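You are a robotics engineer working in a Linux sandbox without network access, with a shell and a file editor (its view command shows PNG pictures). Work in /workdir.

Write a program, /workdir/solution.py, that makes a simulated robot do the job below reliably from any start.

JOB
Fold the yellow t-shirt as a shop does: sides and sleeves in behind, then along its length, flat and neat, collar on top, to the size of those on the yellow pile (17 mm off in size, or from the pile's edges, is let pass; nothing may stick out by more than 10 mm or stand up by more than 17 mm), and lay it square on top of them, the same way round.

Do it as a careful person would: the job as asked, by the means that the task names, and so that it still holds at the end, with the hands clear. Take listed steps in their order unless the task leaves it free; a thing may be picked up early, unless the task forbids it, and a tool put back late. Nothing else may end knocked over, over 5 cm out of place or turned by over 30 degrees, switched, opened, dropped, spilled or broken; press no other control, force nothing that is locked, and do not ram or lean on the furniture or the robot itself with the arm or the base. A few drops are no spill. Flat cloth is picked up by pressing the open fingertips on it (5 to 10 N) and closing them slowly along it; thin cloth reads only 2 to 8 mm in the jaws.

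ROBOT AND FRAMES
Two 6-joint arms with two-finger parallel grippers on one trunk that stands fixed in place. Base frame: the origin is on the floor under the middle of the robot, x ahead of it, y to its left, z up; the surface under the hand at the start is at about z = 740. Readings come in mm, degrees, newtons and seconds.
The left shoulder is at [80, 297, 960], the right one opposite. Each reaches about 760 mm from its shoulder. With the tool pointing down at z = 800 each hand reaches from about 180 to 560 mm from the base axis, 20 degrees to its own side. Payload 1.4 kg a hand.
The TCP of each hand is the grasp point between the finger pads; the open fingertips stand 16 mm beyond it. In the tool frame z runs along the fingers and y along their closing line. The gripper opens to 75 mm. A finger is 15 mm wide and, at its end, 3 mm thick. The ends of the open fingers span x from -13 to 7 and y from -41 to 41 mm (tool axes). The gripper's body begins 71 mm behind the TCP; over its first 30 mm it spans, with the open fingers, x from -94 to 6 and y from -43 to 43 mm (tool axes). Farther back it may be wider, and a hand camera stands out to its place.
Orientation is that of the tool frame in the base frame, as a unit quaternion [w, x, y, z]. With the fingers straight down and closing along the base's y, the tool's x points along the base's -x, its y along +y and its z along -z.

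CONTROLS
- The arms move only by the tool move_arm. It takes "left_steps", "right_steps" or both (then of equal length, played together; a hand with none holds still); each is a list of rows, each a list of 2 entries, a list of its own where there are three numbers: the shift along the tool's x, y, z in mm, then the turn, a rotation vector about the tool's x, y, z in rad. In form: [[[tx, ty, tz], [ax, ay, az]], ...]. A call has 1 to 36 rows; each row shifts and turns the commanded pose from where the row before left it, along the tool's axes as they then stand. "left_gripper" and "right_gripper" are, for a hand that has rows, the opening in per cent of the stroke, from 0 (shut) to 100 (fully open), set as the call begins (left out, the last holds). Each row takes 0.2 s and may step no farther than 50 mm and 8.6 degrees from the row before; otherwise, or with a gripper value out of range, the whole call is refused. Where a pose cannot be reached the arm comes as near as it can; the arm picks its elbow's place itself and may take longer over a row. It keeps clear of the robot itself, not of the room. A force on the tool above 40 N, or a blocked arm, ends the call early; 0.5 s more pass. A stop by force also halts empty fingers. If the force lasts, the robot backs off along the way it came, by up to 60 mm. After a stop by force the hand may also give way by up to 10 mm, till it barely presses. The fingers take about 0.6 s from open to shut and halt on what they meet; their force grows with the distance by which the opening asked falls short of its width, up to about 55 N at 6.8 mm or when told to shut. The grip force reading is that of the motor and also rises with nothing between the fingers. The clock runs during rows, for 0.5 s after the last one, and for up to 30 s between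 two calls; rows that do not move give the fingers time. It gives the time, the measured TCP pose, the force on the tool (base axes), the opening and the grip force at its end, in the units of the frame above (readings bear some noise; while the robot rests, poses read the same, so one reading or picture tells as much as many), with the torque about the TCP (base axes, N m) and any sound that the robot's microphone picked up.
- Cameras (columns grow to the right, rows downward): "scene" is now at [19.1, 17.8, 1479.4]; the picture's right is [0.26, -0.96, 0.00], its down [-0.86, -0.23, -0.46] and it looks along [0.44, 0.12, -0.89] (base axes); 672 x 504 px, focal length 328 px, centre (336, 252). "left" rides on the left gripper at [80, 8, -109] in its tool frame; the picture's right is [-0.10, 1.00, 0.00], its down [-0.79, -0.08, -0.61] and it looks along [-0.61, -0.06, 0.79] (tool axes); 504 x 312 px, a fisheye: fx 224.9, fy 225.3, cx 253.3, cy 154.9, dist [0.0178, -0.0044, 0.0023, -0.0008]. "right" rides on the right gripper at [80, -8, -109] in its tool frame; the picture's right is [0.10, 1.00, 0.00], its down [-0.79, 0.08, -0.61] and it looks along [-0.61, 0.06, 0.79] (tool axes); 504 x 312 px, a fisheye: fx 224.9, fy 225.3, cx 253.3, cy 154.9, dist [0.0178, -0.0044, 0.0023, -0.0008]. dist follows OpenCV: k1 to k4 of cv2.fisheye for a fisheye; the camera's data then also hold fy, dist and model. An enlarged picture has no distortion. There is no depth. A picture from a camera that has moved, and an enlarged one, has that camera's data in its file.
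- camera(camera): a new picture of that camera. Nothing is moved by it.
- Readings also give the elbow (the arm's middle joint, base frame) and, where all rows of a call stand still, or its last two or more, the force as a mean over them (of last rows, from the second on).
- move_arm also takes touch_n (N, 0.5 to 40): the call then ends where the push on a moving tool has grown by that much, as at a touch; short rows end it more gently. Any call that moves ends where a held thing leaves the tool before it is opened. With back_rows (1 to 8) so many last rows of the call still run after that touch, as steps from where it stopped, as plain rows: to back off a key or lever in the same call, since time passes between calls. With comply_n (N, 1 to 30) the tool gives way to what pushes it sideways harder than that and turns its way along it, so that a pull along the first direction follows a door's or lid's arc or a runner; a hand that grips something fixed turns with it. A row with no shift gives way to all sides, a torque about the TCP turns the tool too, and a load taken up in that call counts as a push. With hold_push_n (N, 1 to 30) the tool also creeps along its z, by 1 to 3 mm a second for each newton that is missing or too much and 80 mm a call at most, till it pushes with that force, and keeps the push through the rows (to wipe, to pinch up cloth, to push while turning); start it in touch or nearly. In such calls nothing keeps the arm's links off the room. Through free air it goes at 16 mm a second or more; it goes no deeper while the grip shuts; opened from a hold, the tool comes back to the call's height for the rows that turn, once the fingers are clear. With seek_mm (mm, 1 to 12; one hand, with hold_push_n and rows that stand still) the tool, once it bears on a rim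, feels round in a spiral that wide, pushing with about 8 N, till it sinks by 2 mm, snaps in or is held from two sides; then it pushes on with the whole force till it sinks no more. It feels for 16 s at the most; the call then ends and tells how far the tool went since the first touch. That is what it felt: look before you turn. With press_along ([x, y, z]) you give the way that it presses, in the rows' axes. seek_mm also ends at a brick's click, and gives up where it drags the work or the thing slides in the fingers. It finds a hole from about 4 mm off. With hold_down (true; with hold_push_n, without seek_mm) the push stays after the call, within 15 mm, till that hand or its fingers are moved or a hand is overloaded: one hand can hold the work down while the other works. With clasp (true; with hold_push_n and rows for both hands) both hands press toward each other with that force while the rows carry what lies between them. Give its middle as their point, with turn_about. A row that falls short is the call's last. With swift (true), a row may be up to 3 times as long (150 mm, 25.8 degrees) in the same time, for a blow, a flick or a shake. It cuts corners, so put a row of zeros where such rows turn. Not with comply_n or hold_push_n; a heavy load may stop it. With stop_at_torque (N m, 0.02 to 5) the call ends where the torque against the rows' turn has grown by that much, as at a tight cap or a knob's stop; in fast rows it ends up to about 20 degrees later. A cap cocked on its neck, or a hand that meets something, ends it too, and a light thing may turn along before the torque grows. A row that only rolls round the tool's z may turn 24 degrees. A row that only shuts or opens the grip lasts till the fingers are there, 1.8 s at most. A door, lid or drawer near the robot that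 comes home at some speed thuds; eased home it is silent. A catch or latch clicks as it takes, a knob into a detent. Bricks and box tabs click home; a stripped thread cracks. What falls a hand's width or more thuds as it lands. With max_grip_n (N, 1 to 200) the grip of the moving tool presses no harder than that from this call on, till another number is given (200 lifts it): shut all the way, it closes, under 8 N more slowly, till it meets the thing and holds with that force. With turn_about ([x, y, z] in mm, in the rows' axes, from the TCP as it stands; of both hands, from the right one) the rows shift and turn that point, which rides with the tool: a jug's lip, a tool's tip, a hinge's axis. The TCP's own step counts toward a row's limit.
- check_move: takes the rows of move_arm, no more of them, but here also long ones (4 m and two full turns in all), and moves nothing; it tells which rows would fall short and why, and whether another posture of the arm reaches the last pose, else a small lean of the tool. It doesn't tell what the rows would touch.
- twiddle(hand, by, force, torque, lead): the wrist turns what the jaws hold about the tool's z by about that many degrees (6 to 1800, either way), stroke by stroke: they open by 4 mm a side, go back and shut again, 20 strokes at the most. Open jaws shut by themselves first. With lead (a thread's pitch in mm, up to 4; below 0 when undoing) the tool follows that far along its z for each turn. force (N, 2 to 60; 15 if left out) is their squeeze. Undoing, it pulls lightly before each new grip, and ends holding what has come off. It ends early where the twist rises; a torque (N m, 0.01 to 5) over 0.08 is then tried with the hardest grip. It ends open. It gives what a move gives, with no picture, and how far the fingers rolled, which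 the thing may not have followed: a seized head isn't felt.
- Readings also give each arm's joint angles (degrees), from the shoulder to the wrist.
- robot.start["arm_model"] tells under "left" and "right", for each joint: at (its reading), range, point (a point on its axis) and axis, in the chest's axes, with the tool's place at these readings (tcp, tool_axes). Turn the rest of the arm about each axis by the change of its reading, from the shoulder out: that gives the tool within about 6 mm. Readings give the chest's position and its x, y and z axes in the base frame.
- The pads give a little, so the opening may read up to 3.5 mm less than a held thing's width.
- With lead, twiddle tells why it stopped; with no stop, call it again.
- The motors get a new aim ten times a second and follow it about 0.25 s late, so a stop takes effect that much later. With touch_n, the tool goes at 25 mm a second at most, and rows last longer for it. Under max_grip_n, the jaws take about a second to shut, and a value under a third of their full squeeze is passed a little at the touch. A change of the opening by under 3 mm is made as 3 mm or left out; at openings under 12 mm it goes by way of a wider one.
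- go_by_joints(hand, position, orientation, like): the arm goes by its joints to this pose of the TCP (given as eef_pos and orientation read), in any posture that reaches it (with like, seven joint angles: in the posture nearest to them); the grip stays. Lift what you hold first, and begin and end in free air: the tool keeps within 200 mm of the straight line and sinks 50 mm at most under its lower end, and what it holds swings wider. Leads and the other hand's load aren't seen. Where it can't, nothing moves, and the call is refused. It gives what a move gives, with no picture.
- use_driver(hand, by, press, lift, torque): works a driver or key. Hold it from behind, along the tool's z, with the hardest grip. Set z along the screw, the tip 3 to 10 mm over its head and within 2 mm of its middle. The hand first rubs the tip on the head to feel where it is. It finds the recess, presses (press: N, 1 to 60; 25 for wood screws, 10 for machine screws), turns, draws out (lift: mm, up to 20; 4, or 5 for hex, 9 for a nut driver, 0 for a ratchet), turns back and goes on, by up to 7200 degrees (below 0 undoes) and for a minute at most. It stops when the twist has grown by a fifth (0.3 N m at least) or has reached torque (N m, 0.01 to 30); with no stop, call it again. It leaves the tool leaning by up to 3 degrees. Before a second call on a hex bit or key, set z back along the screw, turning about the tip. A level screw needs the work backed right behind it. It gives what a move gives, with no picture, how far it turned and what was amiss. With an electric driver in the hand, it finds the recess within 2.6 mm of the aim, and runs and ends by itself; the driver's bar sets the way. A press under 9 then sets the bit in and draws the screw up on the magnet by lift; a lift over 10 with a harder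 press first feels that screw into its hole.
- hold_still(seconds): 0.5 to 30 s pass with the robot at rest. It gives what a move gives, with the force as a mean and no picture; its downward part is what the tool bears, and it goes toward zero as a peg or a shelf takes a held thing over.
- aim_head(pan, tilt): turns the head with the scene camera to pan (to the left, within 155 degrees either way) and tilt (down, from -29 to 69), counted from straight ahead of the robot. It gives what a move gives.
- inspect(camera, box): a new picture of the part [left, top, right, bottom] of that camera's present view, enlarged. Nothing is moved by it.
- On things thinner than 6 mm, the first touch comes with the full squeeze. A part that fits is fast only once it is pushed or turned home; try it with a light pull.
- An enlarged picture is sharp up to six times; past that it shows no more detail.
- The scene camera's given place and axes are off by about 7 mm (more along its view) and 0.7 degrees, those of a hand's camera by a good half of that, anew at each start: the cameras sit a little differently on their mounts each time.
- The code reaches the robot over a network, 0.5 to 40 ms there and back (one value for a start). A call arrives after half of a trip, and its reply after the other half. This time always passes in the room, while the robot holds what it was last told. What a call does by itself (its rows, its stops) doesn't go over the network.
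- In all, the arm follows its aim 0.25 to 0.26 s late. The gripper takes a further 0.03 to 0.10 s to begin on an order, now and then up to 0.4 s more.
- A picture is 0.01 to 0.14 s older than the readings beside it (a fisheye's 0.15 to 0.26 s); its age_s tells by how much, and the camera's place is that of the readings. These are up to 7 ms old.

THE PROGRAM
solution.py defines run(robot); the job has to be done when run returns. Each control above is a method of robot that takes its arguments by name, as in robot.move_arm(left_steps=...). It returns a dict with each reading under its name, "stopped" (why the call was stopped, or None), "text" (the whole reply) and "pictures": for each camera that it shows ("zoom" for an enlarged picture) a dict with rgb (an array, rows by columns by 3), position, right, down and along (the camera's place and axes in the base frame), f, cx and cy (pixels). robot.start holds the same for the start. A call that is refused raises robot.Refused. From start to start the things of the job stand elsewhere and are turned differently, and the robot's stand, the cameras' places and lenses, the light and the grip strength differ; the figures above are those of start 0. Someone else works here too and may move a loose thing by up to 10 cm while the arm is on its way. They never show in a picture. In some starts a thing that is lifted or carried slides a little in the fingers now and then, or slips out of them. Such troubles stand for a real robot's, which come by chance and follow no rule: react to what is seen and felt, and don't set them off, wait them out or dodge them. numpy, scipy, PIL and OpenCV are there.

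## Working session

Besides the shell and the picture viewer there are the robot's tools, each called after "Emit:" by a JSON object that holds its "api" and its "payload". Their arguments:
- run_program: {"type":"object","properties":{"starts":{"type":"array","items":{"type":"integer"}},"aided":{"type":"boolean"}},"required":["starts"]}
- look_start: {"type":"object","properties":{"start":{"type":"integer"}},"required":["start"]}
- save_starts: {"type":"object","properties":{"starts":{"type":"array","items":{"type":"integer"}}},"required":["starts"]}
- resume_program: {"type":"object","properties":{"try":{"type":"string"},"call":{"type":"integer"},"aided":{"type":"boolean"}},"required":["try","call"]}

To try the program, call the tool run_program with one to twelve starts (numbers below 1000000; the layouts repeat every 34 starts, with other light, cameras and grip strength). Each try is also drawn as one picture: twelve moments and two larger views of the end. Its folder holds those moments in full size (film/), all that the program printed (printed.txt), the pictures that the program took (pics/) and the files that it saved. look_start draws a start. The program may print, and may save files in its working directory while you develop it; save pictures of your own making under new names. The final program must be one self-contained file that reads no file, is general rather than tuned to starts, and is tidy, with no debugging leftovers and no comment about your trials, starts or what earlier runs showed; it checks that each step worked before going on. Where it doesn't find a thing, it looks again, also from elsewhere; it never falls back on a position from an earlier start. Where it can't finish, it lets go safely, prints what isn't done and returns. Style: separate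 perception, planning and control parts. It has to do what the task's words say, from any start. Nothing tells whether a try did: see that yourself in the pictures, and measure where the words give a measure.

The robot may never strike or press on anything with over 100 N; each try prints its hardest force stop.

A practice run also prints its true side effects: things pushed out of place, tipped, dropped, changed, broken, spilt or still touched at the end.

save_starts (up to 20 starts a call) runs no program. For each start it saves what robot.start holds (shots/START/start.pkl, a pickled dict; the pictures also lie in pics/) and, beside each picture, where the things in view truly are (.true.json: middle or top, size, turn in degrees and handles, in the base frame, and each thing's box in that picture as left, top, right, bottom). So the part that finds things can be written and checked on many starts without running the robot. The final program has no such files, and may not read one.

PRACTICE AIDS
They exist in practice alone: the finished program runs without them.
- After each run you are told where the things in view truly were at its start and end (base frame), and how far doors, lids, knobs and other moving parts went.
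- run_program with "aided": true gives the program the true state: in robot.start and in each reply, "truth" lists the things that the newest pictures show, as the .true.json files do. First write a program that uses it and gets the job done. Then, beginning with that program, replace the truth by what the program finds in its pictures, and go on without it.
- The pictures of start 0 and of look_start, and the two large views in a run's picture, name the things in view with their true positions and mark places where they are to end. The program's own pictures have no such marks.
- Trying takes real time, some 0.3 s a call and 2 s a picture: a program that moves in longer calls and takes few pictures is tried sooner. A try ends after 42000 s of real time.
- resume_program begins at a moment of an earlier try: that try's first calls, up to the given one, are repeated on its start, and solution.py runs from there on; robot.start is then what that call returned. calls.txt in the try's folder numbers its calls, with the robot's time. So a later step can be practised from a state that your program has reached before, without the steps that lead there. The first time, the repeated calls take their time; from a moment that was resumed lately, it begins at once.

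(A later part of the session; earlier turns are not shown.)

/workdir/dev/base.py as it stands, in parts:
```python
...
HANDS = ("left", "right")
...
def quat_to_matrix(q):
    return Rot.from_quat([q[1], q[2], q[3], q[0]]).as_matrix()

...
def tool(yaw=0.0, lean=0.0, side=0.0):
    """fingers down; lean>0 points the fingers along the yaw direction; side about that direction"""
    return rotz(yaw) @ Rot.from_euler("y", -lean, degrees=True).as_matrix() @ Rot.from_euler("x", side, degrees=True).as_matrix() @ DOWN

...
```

Emit:
{"api": "run_program", "payload": {"starts": [0], "aided": true}}

```text
start 0: the program ran to its end; ended at 16 s after 6 calls; force stops 0; side effects: none; picture: runs/004_start0/film.png
truly, at the start (base frame, mm): yellow t-shirt middle [487.0, 161.0, 742.0], its own corners (two of the hem, then the upper outer ends) [[270.0, 345.0, 742.0], [243.0, 13.0, 742.0], [581.0, -100.0, 743.0], [621.0, 403.0, 743.0]], the middle of its top edge [689.0, 145.0, 742.0], 100% lying open; folded yellow t-shirt middle [367.0, -370.0, 771.0], turned -70.0 degrees; folded yellow t-shirt middle [375.0, -361.0, 750.0], turned -72.0 degrees
truly, at the end (base frame, mm): yellow t-shirt middle [487.0, 161.0, 742.0], its own corners (two of the hem, then the upper outer ends) [[270.0, 345.0, 742.0], [243.0, 13.0, 742.0], [581.0, -100.0, 743.0], [621.0, 403.0, 743.0]], the middle of its top edge [689.0, 145.0, 742.0], 100% lying open; folded yellow t-shirt middle [367.0, -370.0, 771.0], turned -70.0 degrees; folded yellow t-shirt middle [375.0, -361.0, 750.0], turned -72.0 degrees
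ngles', 'right_elbow', "left joints allow a turn about the tool's z of", "right joints allow a turn about the tool's z of", 'chest position', 'chest axes', 'head pan, tilt', 'truth', 'pictures']) dict_keys([]) 5.20019793510437
t: 5.2
left_eef_pos: [148.5, 559.8, 998.3]
left_orientation: [0.004, -0.566, 0.824, 0.008]
left_contact_force: [-1.0, -2.1, -2.7]
left_ft_torque: [0.05, 0.0, -0.05]
left_opening: 75.0
left_gripper_force: 0.1
left_joint angles: [-70.6, 9.4, 0.0, 90.1, 79.6, 90.5, -1.6]
left_elbow: [81.0, 360.0, 1219.8]
right_eef_pos: [96.3, -552.2, 1000.1]
right_orientation: [-0.009, 0.643, 0.766, -0.002]
right_contact_force: [0.3, 3.2, -1.4]
right_ft_torque: [0.03, 0.07, -0.01]
right_opening: 75.0
right_gripper_force: 0.1
right_joint angles: [-81.1, 6.4, 0.0, 93.4, 80.8, 90.8, -1.1]
right_elbow: [68.1, -349.1, 1222.0]
chest position: [0.0, -0.1, 960.1]
chest axes: [[1.0, 0.0, 0.0], [0.0, 1.0, 0.0], [0.0, 0.0, 1.0]]
head pan, tilt: [-10.0, 60.0]
dict_keys([]) 7.179004430770874
taken 8.725459814071655
2.24 times; it has an f, cx and cy of its own 9.561910629272461
{'position': array([  23.7,  -12.3, 1482.5]), 'right': array([-0.1736, -0.9848,  0.    ]), 'down': array([-0.8529,  0.1503, -0.4999]), 'along': array([ 0.4924, -0.0868, -0.8661]), 'f': 735.9, 'cx': 528.6, 'cy': 273.3, 'age_s': 0.03, 'rgb': (504, 672, 3)}
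4.20 times; it has an f, cx and cy of its own 10.339100360870361
{'position': array([  23.7,  -12.3, 1482.5]), 'right': array([-0.1736, -0.9848,  0.    ]), 'down': array([-0.8529,  0.1503, -0.4999]), 'along': array([ 0.4924, -0.0868, -0.8661]), 'f': 1379.9, 'cx': -268.8, 'cy': 218.4, 'age_s': 0.027, 'rgb': (504, 672, 3)}
t: 15.8
left_eef_pos: [148.8, 561.0, 998.7]
left_orientation: [0.005, -0.567, 0.824, 0.009]
left_contact_force: [-1.0, -2.3, -1.3]
left_mean force: [-0.56, -2.15, -1.46]
left_ft_torque: [0.02, 0.02, -0.03]
left_opening: 75.0
left_gripper_force: 0.0
left_joint angles: [-70.7, 9.5, 0.0, 89.8, 79.6, 90.5, -1.6]
left_elbow: [81.0, 360.0, 1219.8]
right_eef_pos: [96.2, -553.2, 1000.5]
right_orientation: [-0.007, 0.643, 0.766, -0.003]
right_contact_force: [-0.1, 2.2, -1.7]
right_mean force: [-0.11, 2.47, -1.26]
right_ft_torque: [0.0, 0.05, -0.01]
right_opening: 75.0
right_gripper_force: 0.1
right_joint angles: [-81.2, 6.5, 0.0, 93.1, 80.8, 90.8, -1.1]
right_elbow: [68.1, -349.1, 1222.0]
chest position: [0.0, -0.1, 960.1]
chest axes: [[1.0, 0.0, 0.0], [0.0, 1.0, 0.0], [0.0, 0.0, 1.0]]
head pan, tilt: [-10.0, 60.0] 24.510501384735107
```

```bash
cd /workdir; ls -R runs/004_start0 | head -50; cat runs/004_start0/calls.txt | cut -c1-200; head -30 runs/004_start0/printed.txt | cut -c1-900
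```

```text
runs/004_start0:
calls.txt
film
film.png
pics
printed.txt
solution.py

runs/004_start0/film:
00_0s.png
01_0s.png
02_5s.png
03_5s.png
04_5s.png
05_5s.png
06_5s.png
07_16s.png
08_16s.png
09_16s.png
10_16s.png
11_16s.png

runs/004_start0/pics:
000_left.json
000_left.png
000_right.json
000_right.png
000_scene.json
000_scene.png
004_scene.json
004_scene.png
005_zoom.json
005_zoom.png
006_zoom.json
006_zoom.png
1 4.0 s move_arm
2 5.2 s aim_head
3 5.3 s camera
4 5.3 s inspect
5 5.3 s inspect
6 15.8 s hold_still
t: 4.0
left_eef_pos: [148.5, 559.6, 998.5]
left_orientation: [0.005, -0.566, 0.825, 0.009]
left_contact_force: [-0.6, -3.7, -2.1]
left_ft_torque: [0.02, 0.01, 0.01]
left_opening: 75.0
left_gripper_force: 0.1
left_joint angles: [-70.6, 9.2, 0.0, 90.3, 79.4, 90.5, -1.7]
left_elbow: [81.2, 359.0, 1221.1]
right_eef_pos: [96.2, -552.0, 1000.0]
right_orientation: [-0.009, 0.642, 0.767, -0.002]
right_contact_force: [-0.8, 3.3, -1.6]
right_ft_torque: [0.01, 0.08, 0.02]
right_opening: 75.0
right_gripper_force: 0.0
right_joint angles: [-81.1, 6.4, 0.0, 93.4, 80.8, 90.8, -1.1]
right_elbow: [68.1, -349.1, 1222.0]
left joints allow a turn about the tool's z of: [120.0, -120.0]
right joints allow a turn about the tool's z of: [120.0, -120.0]
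chest position: [0.0, -0.1, 960.1]
chest axes: [[1.0, 0.0, 0.0], [0.0, 1.0, 0.0], [0.0, 0.0, 1.0]]
head pan, tilt: [15.3, 62.6]
dict_keys(['stopped', 'text', 't', 'left_eef_pos', 'left_orientation', 'left_contact_force', 'left_ft_torque', 'left_opening', 'left_gripper_force', 'left_joint angles', 'left_elbow', 'right_eef_pos', 'right_orientation', 'right_contact_force', 'right_ft_torque', 'right_opening', 'right_gripper_force', 'right_joint angles', 'right_elbow', "left joints allow a turn about the tool's z of", "right joints allow a turn about the tool's z of", 'chest position', 'chest axes', 'head pan, tilt', 'truth', 'pictures']) dict_keys([]) 5.20019793510437
t: 5.2
left_eef_pos: [148.5, 559.8, 998.3]
left_orientation: [0.004, -0.566, 0.824, 0.008]
left_contact_force: [-1.0, -2.1, -2.7]
left_ft_torque: [0.05, 0.0, -0.05]
left_opening: 75.0
left_gripper_force: 0.1
```

View /workdir/runs/004_start0/film.png

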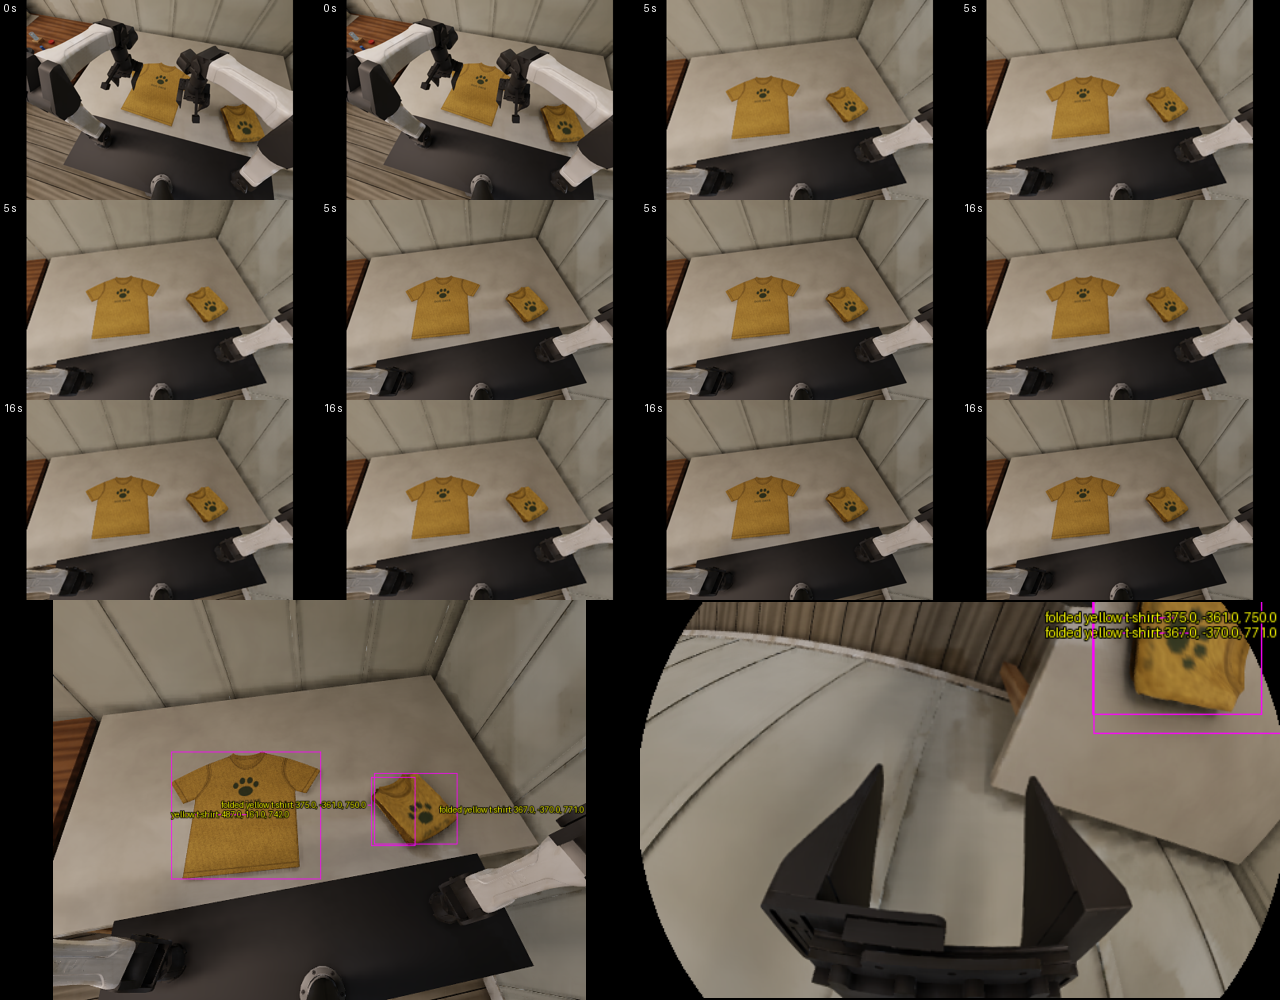

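```bash
cd /workdir; python3 -c "
from PIL import Image
W=Image.new('RGB',(1344,504))
W.paste(Image.open('runs/004_start0/pics/005_zoom.png'),(0,0));W.paste(Image.open('runs/004_start0/pics/006_zoom.png'),(672,0));W.save('/tmp/a.png')"
```

```text
(no output)
```

View /tmp/a.png

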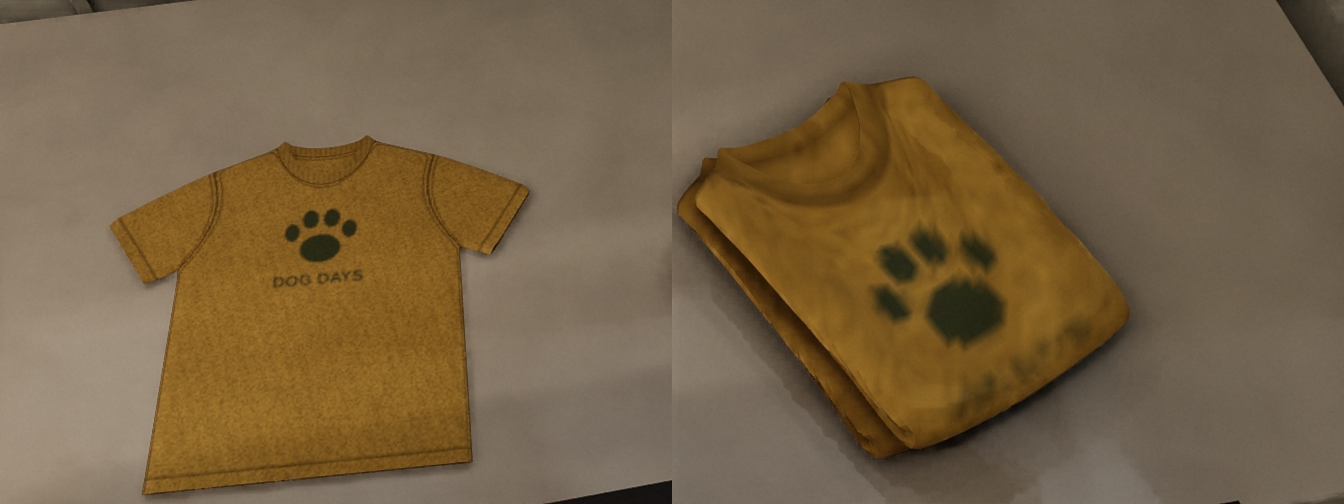

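```bash
cd /workdir/dev; cat > viz.py <<'EOF'
import numpy as np, cv2, json, glob, os, sys
from PIL import Image
def load(p):
    d=json.load(open(p.replace('.png','.json'))); d={k:(np.array(v) if isinstance(v,list) else v) for k,v in d.items()}
    d['rgb']=np.array(Image.open(p).convert('RGB')); return d
def project(c,P):
    d=np.asarray(P,float)-c['position']; x,y,z=d@c['right'],d@c['down'],d@c['along']
    if c.get('model')=='fisheye':
        r=np.hypot(x,y)+1e-9; th=np.arctan2(r,z); k=c['dist']; td=th*(1+k[0]*th**2+k[1]*th**4+k[2]*th**6+k[3]*th**8)
        return np.stack([c['cx']+c['f']*td*x/r,c['cy']+c['fy']*td*y/r],-1)
    return np.stack([c['cx']+c['f']*x/z,c['cy']+c['f']*y/z],-1)
def top(c,x0=100,x1=900,y0=-700,y1=600,z=742,s=1.0,grid=True):
    X,Y=np.meshgrid(np.arange(x1,x0,-s),np.arange(y1,y0,-s),indexing='ij')
    uv=project(c,np.stack([X,Y,np.full_like(X,z)],-1)).astype(np.float32)
    im=cv2.remap(c['rgb'],uv[...,0]-.5,uv[...,1]-.5,cv2.INTER_LINEAR)
    if grid:
        for x in range(-200,1300,100):
            for y in range(-1000,1000,100):
                cv2.drawMarker(im,(int((y1-y)/s),int((x1-x)/s)),(0,0,255),cv2.MARKER_CROSS,7)
            cv2.putText(im,str(x),(0,int((x1-x)/s)),0,.4,(0,0,255))
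        for y in range(-1000,1000,100): cv2.putText(im,str(y),(int((y1-y)/s),10),0,.4,(0,0,255))
    return im
def sheet(ims,out,cols=3,w=None):
    ims=[np.array(Image.open(i).convert('RGB')) if isinstance(i,str) else i for i in ims]
    if w: ims=[cv2.resize(i,(w,int(i.shape[0]*w/i.shape[1])),interpolation=cv2.INTER_AREA) for i in ims]
    W=max(i.shape[1] for i in ims);H=max(i.shape[0] for i in ims);rows=(len(ims)+cols-1)//cols
    S=np.zeros((rows*H,cols*W,3),np.uint8)
    for k,i in enumerate(ims): S[k//cols*H:k//cols*H+i.shape[0],k%cols*W:k%cols*W+i.shape[1]]=i
    Image.fromarray(S).save(out)
def last(): return sorted(glob.glob('/workdir/runs/*'),key=lambda p:int(os.path.basename(p).split('_')[0]))[-1]
if __name__=='__main__':
    # viz.py run pattern cols width [from to]
    run=last() if sys.argv[1]=='last' else glob.glob('/workdir/runs/'+sys.argv[1]+'*')[0]
    fs=sorted(glob.glob(run+'/'+sys.argv[2])); fs=[f for f in fs if '/000_' not in f]
    if len(sys.argv)>5: fs=eval('fs['+sys.argv[5]+']')
    ims=[]
    for f in fs:
        i=np.array(Image.open(f).convert('RGB')); cv2.putText(i,os.path.basename(f)[:-4],(4,18),0,.6,(255,255,0),2); ims.append(i)
    sheet(ims,'/tmp/a.png',int(sys.argv[3]),int(sys.argv[4])); print(len(fs))
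EOF
python3 -c "
from viz import *
a=top(load('../runs/004_start0/pics/004_scene.png'),-100,1200,-900,800,s=2)
b=top(load('../runs/004_start0/pics/005_zoom.png'),180,830,-180,480,s=1)
sheet([a,b],'/tmp/a.png',2)
"
```

```text
(no output)
```

View /tmp/a.png

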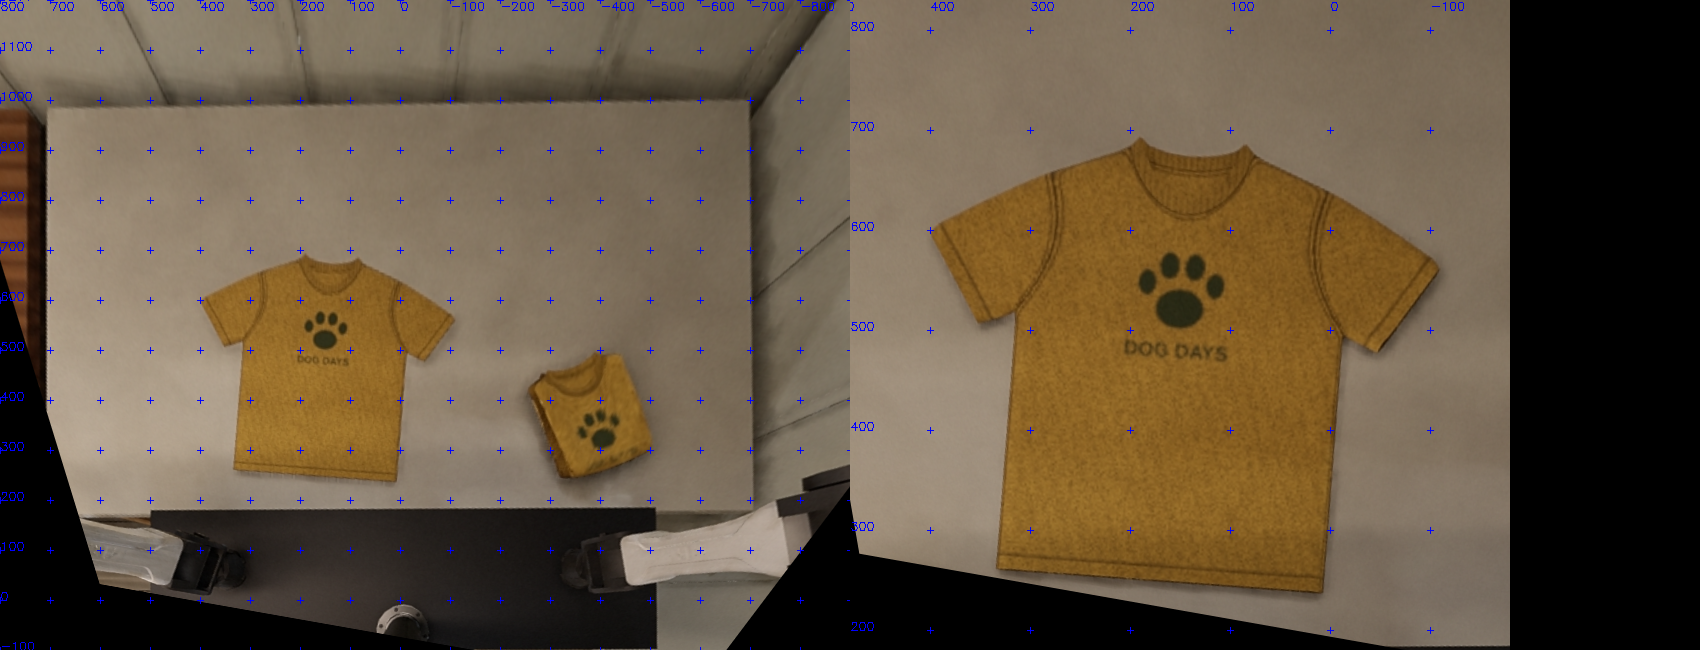

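```bash
cd /workdir/dev; cat > ctl0.py <<'EOF'

def V(*a): return np.array(a, float)

class Arms:
    def __init__(self, robot):
        self.robot = robot; self.last = robot.start
        self.cmd = {h: self.pose(h) for h in HANDS}
        self.t0 = time.time()
    def pose(self, h):
        return np.array(self.last[h + "_eef_pos"]), quat_to_matrix(self.last[h + "_orientation"])
    def log(self, tag):
        r = self.last
        s = f"[{tag}] t={r['t']:.1f} real={time.time()-self.t0:.0f} stop={r['stopped']}"
        for h in HANDS:
            p, R = self.pose(h); e = p - self.cmd[h][0]
            a = np.degrees(Rot.from_matrix(R @ self.cmd[h][1].T).as_rotvec())
            s += f"\n    {h[0]} p={np.round(p,1)} e={np.round(e,1)} a={np.round(a,1)} F={r[h+'_contact_force']} o={r[h+'_opening']} g={r[h+'_gripper_force']}"
        print(s)
    def path(self, paths, grip=None, tag=None, **kw):
        n = max(len(v) for v in paths.values())
        for a in range(0, n, 36):
            args = dict(kw)
            for h, way in paths.items():
                way = list(way) + [way[-1]] * (n - len(way))
                p, R = self.cmd[h]; rows = []
                for pn, Rn in way[a:a + 36]:
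                    rows.append([(R.T @ (pn - p)).tolist(), Rot.from_matrix(R.T @ Rn).as_rotvec().tolist()]); p, R = pn, Rn
                self.cmd[h] = (p, R); args[h + "_steps"] = rows
                if grip is not None: args[h + "_gripper"] = grip[h] if isinstance(grip, dict) else grip
            self.last = self.robot.move_arm(**args)
            if self.last["stopped"]: break
        if tag: self.log(tag)
        return self.last
    def go(self, step=30.0, turn=7.0, grip=None, tag=None, kw={}, **targets):
        n = 1
        for h, (p, R) in targets.items():
            p0, R0 = self.cmd[h]
            R = R0 if R is None else R
            targets[h] = (np.array(p, float), R)
            n = max(n, np.linalg.norm(p - p0) / step, np.degrees(Rot.from_matrix(R0.T @ R).magnitude()) / turn)
        n = int(np.ceil(n)); paths = {}
        for h, (p, R) in targets.items():
            p0, R0 = self.cmd[h]; sl = Slerp([0, 1], Rot.from_matrix([R0, R]))
            paths[h] = [(p0 + (p - p0) * i / n, sl(i / n).as_matrix()) for i in range(1, n + 1)]
        return self.path(paths, grip, tag, **kw)
    def by(self, d, hands=HANDS, **kw):
        return self.go(**{h: (self.cmd[h][0] + np.array(d, float), None) for h in hands}, **kw)
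    def still(self, hands=HANDS, n=2, grip=None, tag=None, **kw):
        return self.path({h: [self.cmd[h]] * n for h in hands}, grip, tag, **kw)
    def shot(self, cam="scene", box=None):
        if box is None: return self.robot.camera(camera=cam)["pictures"][cam]
        return self.robot.inspect(camera=cam, box=box)["pictures"]["zoom"]
EOF
cat > p2.py <<'EOF'
def run(robot):
    A=Arms(robot)
    robot.aim_head(pan=10,tilt=60)
    A.go(left=(V(300,315,800),tool(0)),right=(V(275,40,800),tool(0)),tag='above',grip=60)
    for i in range(3): A.still(tag='still')
    A.by([0,0,-30],step=5,tag='down')
    for i in range(6):
        A.by([0,0,-4],step=2,tag='down')
    A.shot('left');A.shot('right')
    for g in (45,30,15,0):
        A.still(grip=g,tag='close',n=2)
    A.shot('left');A.shot('right')
    A.by([0,0,50],step=10,tag='up')
    A.shot('left');A.shot('right'); A.shot('scene',[150,150,500,412])
    A.by([60,0,120],step=15,tag='up')
    A.shot('left');A.shot('right'); A.shot('scene',[150,150,500,412])
    A.still(grip=100,hands=['right'],n=3)
    A.go(right=(V(300,-150,880),tool(90,55)),tag='look')
    A.shot('right');A.shot('scene',[150,150,500,412])
    A.go(left=(V(400,200,1150),tool(0,45)),tag='hang')
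    A.shot('right');A.shot('scene')
EOF
cat base.py ctl0.py p2.py > ../solution.py
```

```text
(no output)
```

Emit:
{"api": "run_program", "payload": {"starts": [0], "aided": true}}

```text
start 0: the program ran to its end; ended at 34 s after 35 calls; force stops 0; side effects: paw tee is still touched; picture: runs/005_start0/film.png
truly, at the start (base frame, mm): yellow t-shirt middle [487.0, 161.0, 742.0], its own corners (two of the hem, then the upper outer ends) [[270.0, 345.0, 742.0], [243.0, 13.0, 742.0], [581.0, -100.0, 743.0], [621.0, 403.0, 743.0]], the middle of its top edge [689.0, 145.0, 742.0], 100% lying open; folded yellow t-shirt middle [367.0, -370.0, 771.0], turned -70.0 degrees; folded yellow t-shirt middle [375.0, -361.0, 750.0], turned -72.0 degrees
truly, at the end (base frame, mm): yellow t-shirt middle [439.0, 180.0, 905.0], its own corners (two of the hem, then the upper outer ends) [[394.0, 215.0, 1103.0], [399.0, 178.0, 863.0], [436.0, 32.0, 741.0], [381.0, 179.0, 850.0]], the middle of its top edge [488.0, 221.0, 755.0], 20% lying open; folded yellow t-shirt middle [367.0, -370.0, 771.0], turned -70.0 degrees; folded yellow t-shirt middle [375.0, -361.0, 750.0], turned -72.0 degrees
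0 g=0.1
    r p=[282.1  41.  767.5] e=[ 7.1  1.  13.5] a=[ 0.5 -1.5  0.2] F=[0.5, 0.1, 1.2] o=45.0 g=0.0
[down] t=12.3 real=33 stop=None
    l p=[306.3 313.  757.8] e=[ 6.3 -2.   7.8] a=[-0.  -0.7  0.5] F=[0.1, -0.6, 3.0] o=45.0 g=0.1
    r p=[282.2  41.2 764.1] e=[ 7.2  1.2 14.1] a=[ 0.6 -1.5  0.2] F=[0.6, -0.5, 1.6] o=45.0 g=0.0
[down] t=13.2 real=54 stop=None
    l p=[306.3 313.2 757.1] e=[ 6.3 -1.8 11.1] a=[-0.  -0.7  0.5] F=[0.6, -0.6, 6.4] o=45.0 g=0.1
    r p=[282.3  41.1 760.9] e=[ 7.3  1.1 14.9] a=[ 0.6 -1.5  0.2] F=[0.4, -1.0, 2.3] o=45.0 g=0.1
[close] t=14.4 real=97 stop=None
    l p=[306.2 312.1 756.8] e=[ 6.2 -2.9 10.8] a=[-0.3 -0.7  0.3] F=[0.9, -1.7, 6.3] o=32.5 g=0.6
    r p=[281.9  42.6 760.1] e=[ 6.9  2.6 14.1] a=[ 0.9 -1.4  0.1] F=[0.2, -0.3, 3.0] o=32.5 g=0.5
[close] t=15.5 real=134 stop=None
    l p=[306.2 311.3 756.5] e=[ 6.2 -3.7 10.5] a=[-0.6 -0.7  0.3] F=[1.0, -1.9, 7.7] o=22.6 g=1.1
    r p=[282.3  44.5 760.2] e=[ 7.3  4.5 14.2] a=[ 1.4 -1.4  0.1] F=[-0.1, 0.5, 2.7] o=22.4 g=0.5
[close] t=17.1 real=167 stop=stopped in row 2 (left hand): the held thing left the tool; the commanded pose is now the measured one
    l p=[306.4 309.4 757.4] e=[ 6.4 -5.6 11.4] a=[-1.3 -0.7  0.3] F=[0.6, -1.0, 5.9] o=12.2 g=2.3
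    r p=[283.7  47.6 760.7] e=[ 8.7  7.6 14.7] a=[ 2.3 -1.5  0. ] F=[0.1, 0.2, 1.6] o=10.1 g=1.9
[close] t=22.8 real=291 stop=None
    l p=[306.4 309.1 757.8] e=[ 6.4 -5.9 11.8] a=[-1.4 -0.7  0.5] F=[-0.2, -1.1, 2.0] o=3.8 g=8.9
    r p=[284.9  49.7 761. ] e=[ 9.9  9.7 15. ] a=[ 2.7 -1.8  0. ] F=[0.1, 1.2, 0.0] o=3.4 g=19.1
[up] t=24.4 real=333 stop=None
    l p=[301.  308.6 796.9] e=[ 1.  -6.4  0.9] a=[-1.5  0.2  0.5] F=[1.0, -0.7, -2.3] o=3.6 g=8.8
    r p=[283.6  47.5 793.6] e=[ 8.6  7.5 -2.4] a=[ 2.6 -1.7  0. ] F=[-0.3, 1.4, -1.0] o=3.4 g=17.9
[up] t=26.8 real=400 stop=None
    l p=[365.5 311.1 921.8] e=[ 5.5 -3.9  5.8] a=[-1.5 -1.5  0.5] F=[-2.2, -1.0, -1.2] o=3.6 g=9.0
    r p=[343.5  52.2 942. ] e=[ 8.5 12.2 26. ] a=[ 5.4 -4.6 -0.5] F=[-4.4, -2.2, -1.5] o=3.4 g=18.8
[look] t=31.9 real=494 stop=None
    l p=[362.3 311.3 922.3] e=[ 2.3 -3.7  6.3] a=[-1.5 -0.8  0.5] F=[-1.5, -1.6, -2.7] o=3.6 g=8.2
    r p=[ 311.9 -149.8  888.3] e=[11.9  0.2  8.3] a=[ 0.5 -1.7 -1.9] F=[-0.9, 0.4, -0.5] o=74.7 g=0.0
[hang] t=34.4 real=541 stop=None
    l p=[ 404.1  198.9 1147.2] e=[ 4.1 -1.1 -2.8] a=[-1.   2.1 -0.8] F=[-0.1, 0.5, -2.1] o=3.6 g=8.9
    r p=[ 309.3 -147.7  889.8] e=[9.3 2.3 9.8] a=[ 1.4 -2.7 -0.1] F=[-1.2, 1.7, 0.2] o=74.7 g=0.1
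```

```bash
cd /workdir/dev; cat $(ls -d ../runs/* | tail -1)/printed.txt; python3 viz.py last 'pics/*.png' 4 480
```

```text
[above] t=3.2 real=5 stop=None
    l p=[302.5 312.5 806.2] e=[ 2.5 -2.5  6.2] a=[-0.  -0.1  0.5] F=[0.5, 0.0, 0.5] o=45.0 g=0.1
    r p=[274.5  29.4 804.8] e=[ -0.5 -10.6   4.8] a=[-1.1 -0.1  0.3] F=[-1.3, -3.8, 0.6] o=45.0 g=0.0
[still] t=4.1 real=6 stop=None
    l p=[303.9 312.6 805.8] e=[ 3.9 -2.4  5.8] a=[-0.  -0.5  0.3] F=[0.8, 0.1, 1.2] o=45.0 g=0.1
    r p=[275.2  30.3 804.6] e=[ 0.2 -9.7  4.6] a=[-1.1 -0.2  0.2] F=[-1.1, -2.6, 0.4] o=45.0 g=0.2
[still] t=5.1 real=7 stop=None
    l p=[303.8 312.6 805.7] e=[ 3.8 -2.4  5.7] a=[-0.  -0.5  0.3] F=[1.6, -0.4, 0.9] o=45.0 g=0.1
    r p=[275.2  30.4 804.6] e=[ 0.2 -9.6  4.6] a=[-1.1 -0.2  0.2] F=[-1.2, -2.7, 0.2] o=45.0 g=0.1
[still] t=6.0 real=9 stop=None
    l p=[303.6 312.6 805.7] e=[ 3.6 -2.4  5.7] a=[-0.  -0.5  0.3] F=[0.8, -0.5, 2.0] o=45.0 g=0.1
    r p=[275.2  30.5 804.6] e=[ 0.2 -9.5  4.6] a=[-1.1 -0.2  0.2] F=[-1.2, -2.3, 0.1] o=45.0 g=0.0
[down] t=7.7 real=12 stop=None
    l p=[304.5 313.  776.7] e=[ 4.5 -2.   6.7] a=[-0.  -0.5  0.3] F=[0.9, -0.3, 0.4] o=45.0 g=0.0
    r p=[281.5  39.4 783.2] e=[ 6.5 -0.6 13.2] a=[ 0.3 -1.3  0.2] F=[0.5, 0.6, 0.7] o=45.0 g=0.0
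[down] t=8.6 real=13 stop=None
    l p=[305.5 313.  773. ] e=[ 5.5 -2.   7. ] a=[-0.  -0.7  0.5] F=[0.4, -0.2, 1.2] o=45.0 g=0.0
    r p=[282.4  40.9 780.3] e=[ 7.4  0.9 14.3] a=[ 0.6 -1.5  0.2] F=[-0.1, -0.9, 1.1] o=45.0 g=0.1
[down] t=9.6 real=15 stop=None
    l p=[305.5 312.9 769.1] e=[ 5.5 -2.1  7.1] a=[-0.  -0.7  0.5] F=[0.7, -0.1, 2.1] o=45.0 g=0.1
    r p=[282.6  40.8 775.9] e=[ 7.6  0.8 13.9] a=[ 0.5 -1.5  0.2] F=[0.7, 0.8, 2.2] o=45.0 g=0.1
[down] t=10.5 real=16 stop=None
    l p=[305.7 313.1 765.4] e=[ 5.7 -1.9  7.4] a=[-0.  -0.7  0.5] F=[1.1, -0.5, 2.1] o=45.0 g=0.1
    r p=[282.4  41.  772.2] e=[ 7.4  1.  14.2] a=[ 0.6 -1.5  0.2] F=[-0.7, -1.4, 0.5] o=45.0 g=0.1
[down] t=11.4 real=24 stop=None
    l p=[305.8 313.  760.6] e=[ 5.8 -2.   6.6] a=[-0.  -0.6  0.5] F=[-0.1, -0.7, 1.5] o=45.0 g=0.1
    r p=[282.1  41.  767.5] e=[ 7.1  1.  13.5] a=[ 0.5 -1.5  0.2] F=[0.5, 0.1, 1.2] o=45.0 g=0.0
[down] t=12.3 real=33 stop=None
    l p=[306.3 313.  757.8] e=[ 6.3 -2.   7.8] a=[-0.  -0.7  0.5] F=[0.1, -0.6, 3.0] o=45.0 g=0.1
    r p=[282.2  41.2 764.1] e=[ 7.2  1.2 14.1] a=[ 0.6 -1.5  0.2] F=[0.6, -0.5, 1.6] o=45.0 g=0.0
[down] t=13.2 real=54 stop=None
    l p=[306.3 313.2 757.1] e=[ 6.3 -1.8 11.1] a=[-0.  -0.7  0.5] F=[0.6, -0.6, 6.4] o=45.0 g=0.1
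    r p=[282.3  41.1 760.9] e=[ 7.3  1.1 14.9] a=[ 0.6 -1.5  0.2] F=[0.4, -1.0, 2.3] o=45.0 g=0.1
[close] t=14.4 real=97 stop=None
    l p=[306.2 312.1 756.8] e=[ 6.2 -2.9 10.8] a=[-0.3 -0.7  0.3] F=[0.9, -1.7, 6.3] o=32.5 g=0.6
    r p=[281.9  42.6 760.1] e=[ 6.9  2.6 14.1] a=[ 0.9 -1.4  0.1] F=[0.2, -0.3, 3.0] o=32.5 g=0.5
[close] t=15.5 real=134 stop=None
    l p=[306.2 311.3 756.5] e=[ 6.2 -3.7 10.5] a=[-0.6 -0.7  0.3] F=[1.0, -1.9, 7.7] o=22.6 g=1.1
    r p=[282.3  44.5 760.2] e=[ 7.3  4.5 14.2] a=[ 1.4 -1.4  0.1] F=[-0.1, 0.5, 2.7] o=22.4 g=0.5
[close] t=17.1 real=167 stop=stopped in row 2 (left hand): the held thing left the tool; the commanded pose is now the measured one
    l p=[306.4 309.4 757.4] e=[ 6.4 -5.6 11.4] a=[-1.3 -0.7  0.3] F=[0.6, -1.0, 5.9] o=12.2 g=2.3
    r p=[283.7  47.6 760.7] e=[ 8.7  7.6 14.7] a=[ 2.3 -1.5  0. ] F=[0.1, 0.2, 1.6] o=10.1 g=1.9
[close] t=22.8 real=291 stop=None
    l p=[306.4 309.1 757.8] e=[ 6.4 -5.9 11.8] a=[-1.4 -0.7  0.5] F=[-0.2, -1.1, 2.0] o=3.8 g=8.9
    r p=[284.9  49.7 761. ] e=[ 9.9  9.7 15. ] a=[ 2.7 -1.8  0. ] F=[0.1, 1.2, 0.0] o=3.4 g=19.1
[up] t=24.4 real=333 stop=None
    l p=[301.  308.6 796.9] e=[ 1.  -6.4  0.9] a=[-1.5  0.2  0.5] F=[1.0, -0.7, -2.3] o=3.6 g=8.8
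    r p=[283.6  47.5 793.6] e=[ 8.6  7.5 -2.4] a=[ 2.6 -1.7  0. ] F=[-0.3, 1.4, -1.0] o=3.4 g=17.9
[up] t=26.8 real=400 stop=None
    l p=[365.5 311.1 921.8] e=[ 5.5 -3.9  5.8] a=[-1.5 -1.5  0.5] F=[-2.2, -1.0, -1.2] o=3.6 g=9.0
    r p=[343.5  52.2 942. ] e=[ 8.5 12.2 26. ] a=[ 5.4 -4.6 -0.5] F=[-4.4, -2.2, -1.5] o=3.4 g=18.8
[look] t=31.9 real=494 stop=None
    l p=[362.3 311.3 922.3] e=[ 2.3 -3.7  6.3] a=[-1.5 -0.8  0.5] F=[-1.5, -1.6, -2.7] o=3.6 g=8.2
    r p=[ 311.9 -149.8  888.3] e=[11.9  0.2  8.3] a=[ 0.5 -1.7 -1.9] F=[-0.9, 0.4, -0.5] o=74.7 g=0.0
[hang] t=34.4 real=541 stop=None
    l p=[ 404.1  198.9 1147.2] e=[ 4.1 -1.1 -2.8] a=[-1.   2.1 -0.8] F=[-0.1, 0.5, -2.1] o=3.6 g=8.9
    r p=[ 309.3 -147.7  889.8] e=[9.3 2.3 9.8] a=[ 1.4 -2.7 -0.1] F=[-1.2, 1.7, 0.2] o=74.7 g=0.1
14
```

View /tmp/a.png

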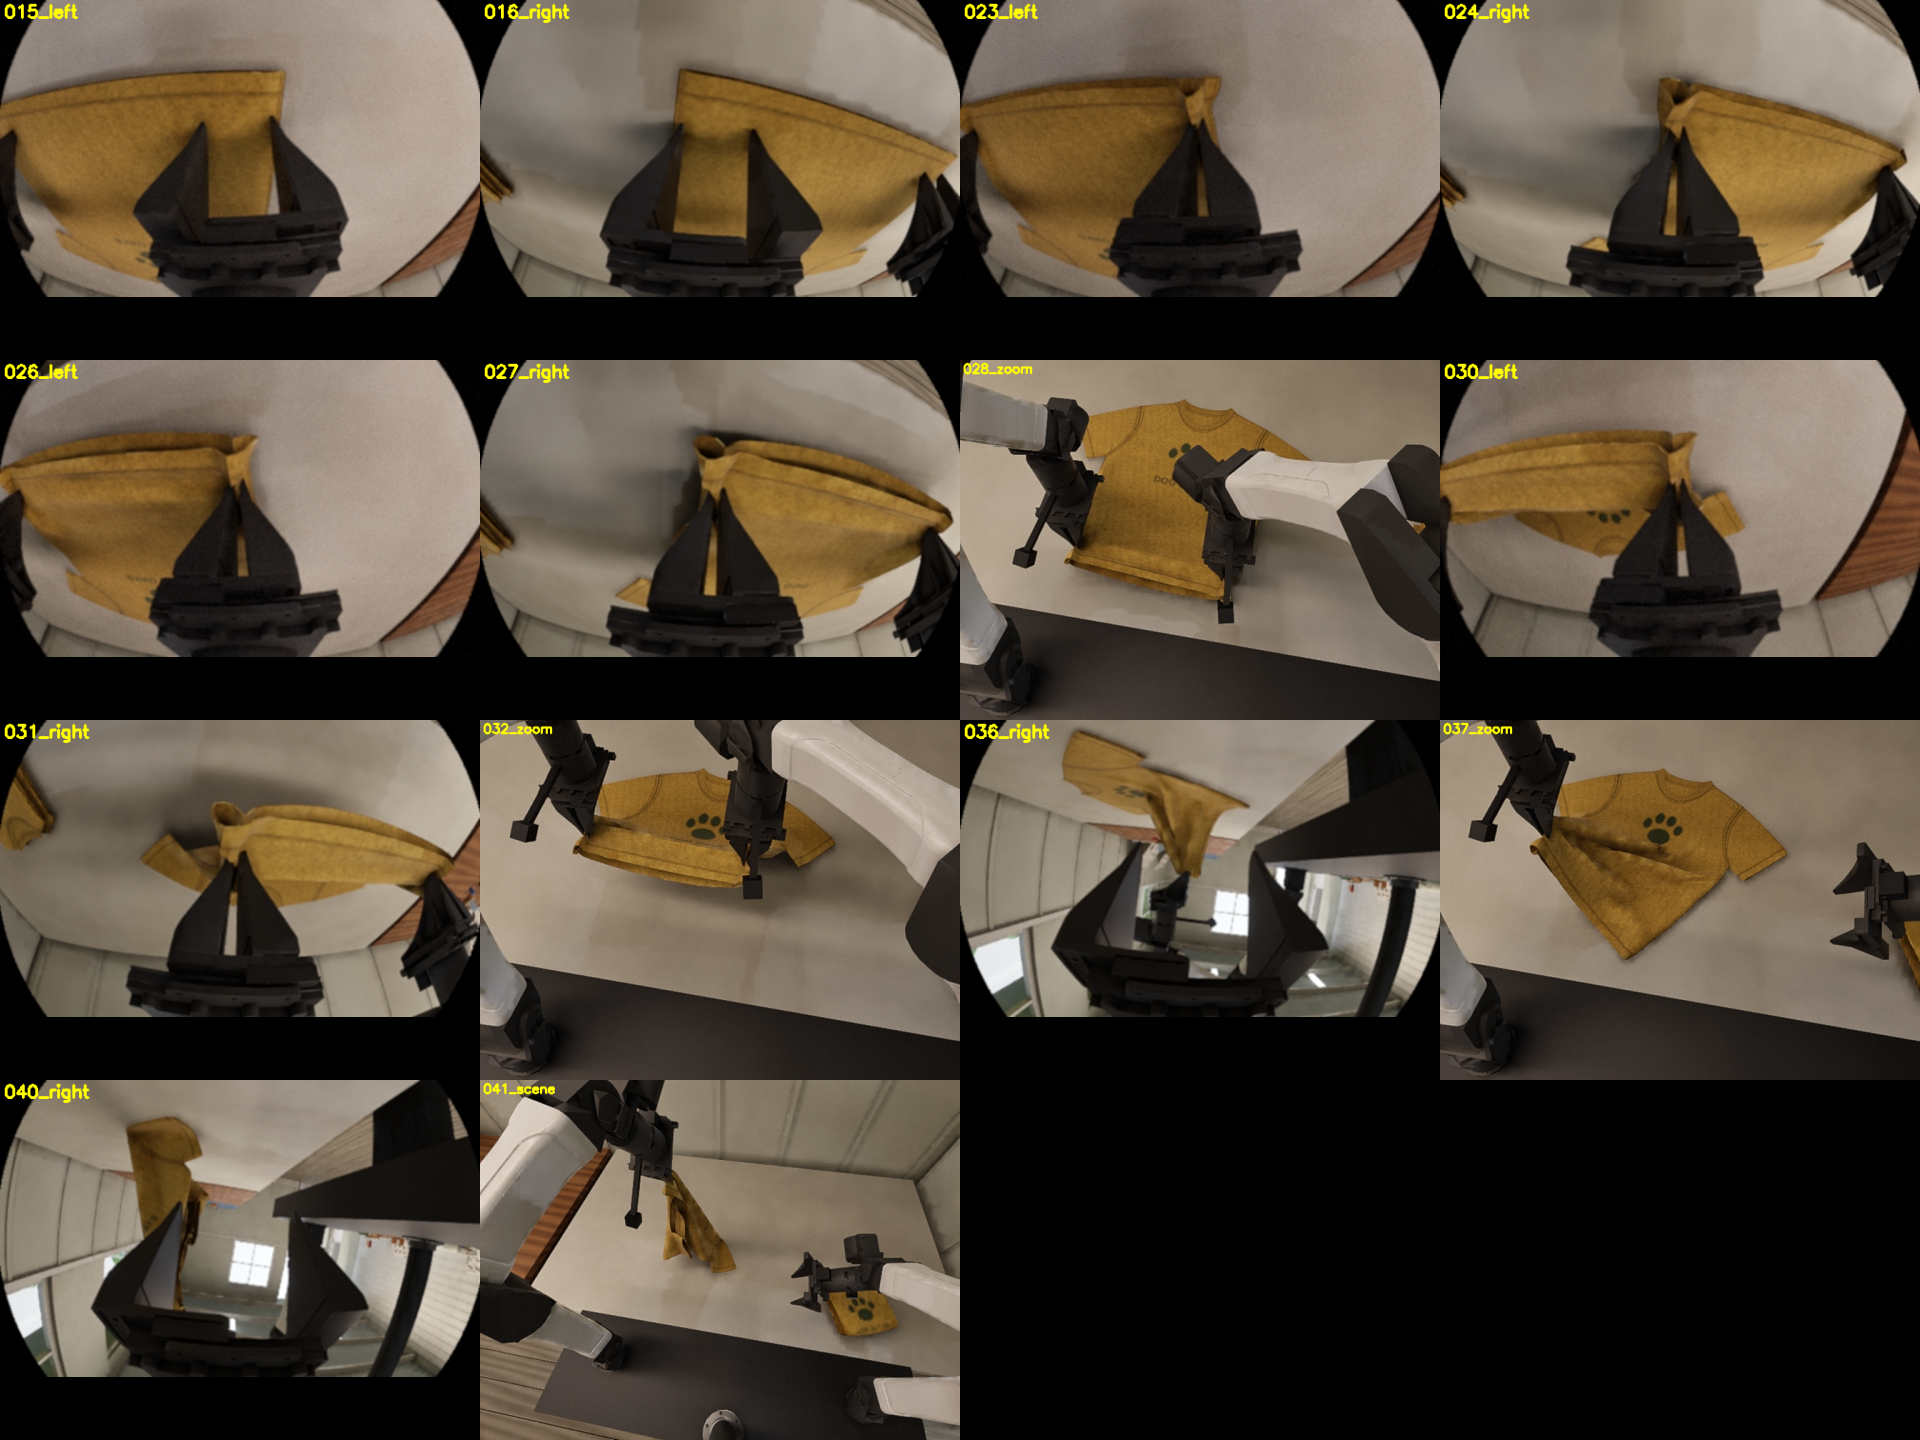

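```bash
cd /workdir/dev
cat ../runs/005_start0/calls.txt | sed -n 12,26p; python3 -c "import mujoco;print(mujoco.__version__)"; python3 -c "import numba" ; python3 -c "
from viz import *
a=cv2.resize(load('../runs/005_start0/pics/040_right.png')['rgb'],None,fx=2,fy=2)
b=load('../runs/004_start0/pics/004_scene.png')['rgb']
sheet([a,b],'/tmp/a.png',2)
"
```

```text
12 13.2 s move_arm
13 13.3 s camera
14 13.3 s camera
15 14.4 s move_arm
16 15.5 s move_arm
17 17.1 s move_arm
18 22.8 s move_arm
19 22.9 s camera
20 22.9 s camera
21 24.4 s move_arm
22 24.4 s camera
23 24.4 s camera
24 24.5 s inspect
25 26.8 s move_arm
26 26.8 s camera
3.10.0Traceback (most recent call last):
  File "<string>", line 1, in <module>
    import numba
ModuleNotFoundError: No module named 'numba'
```

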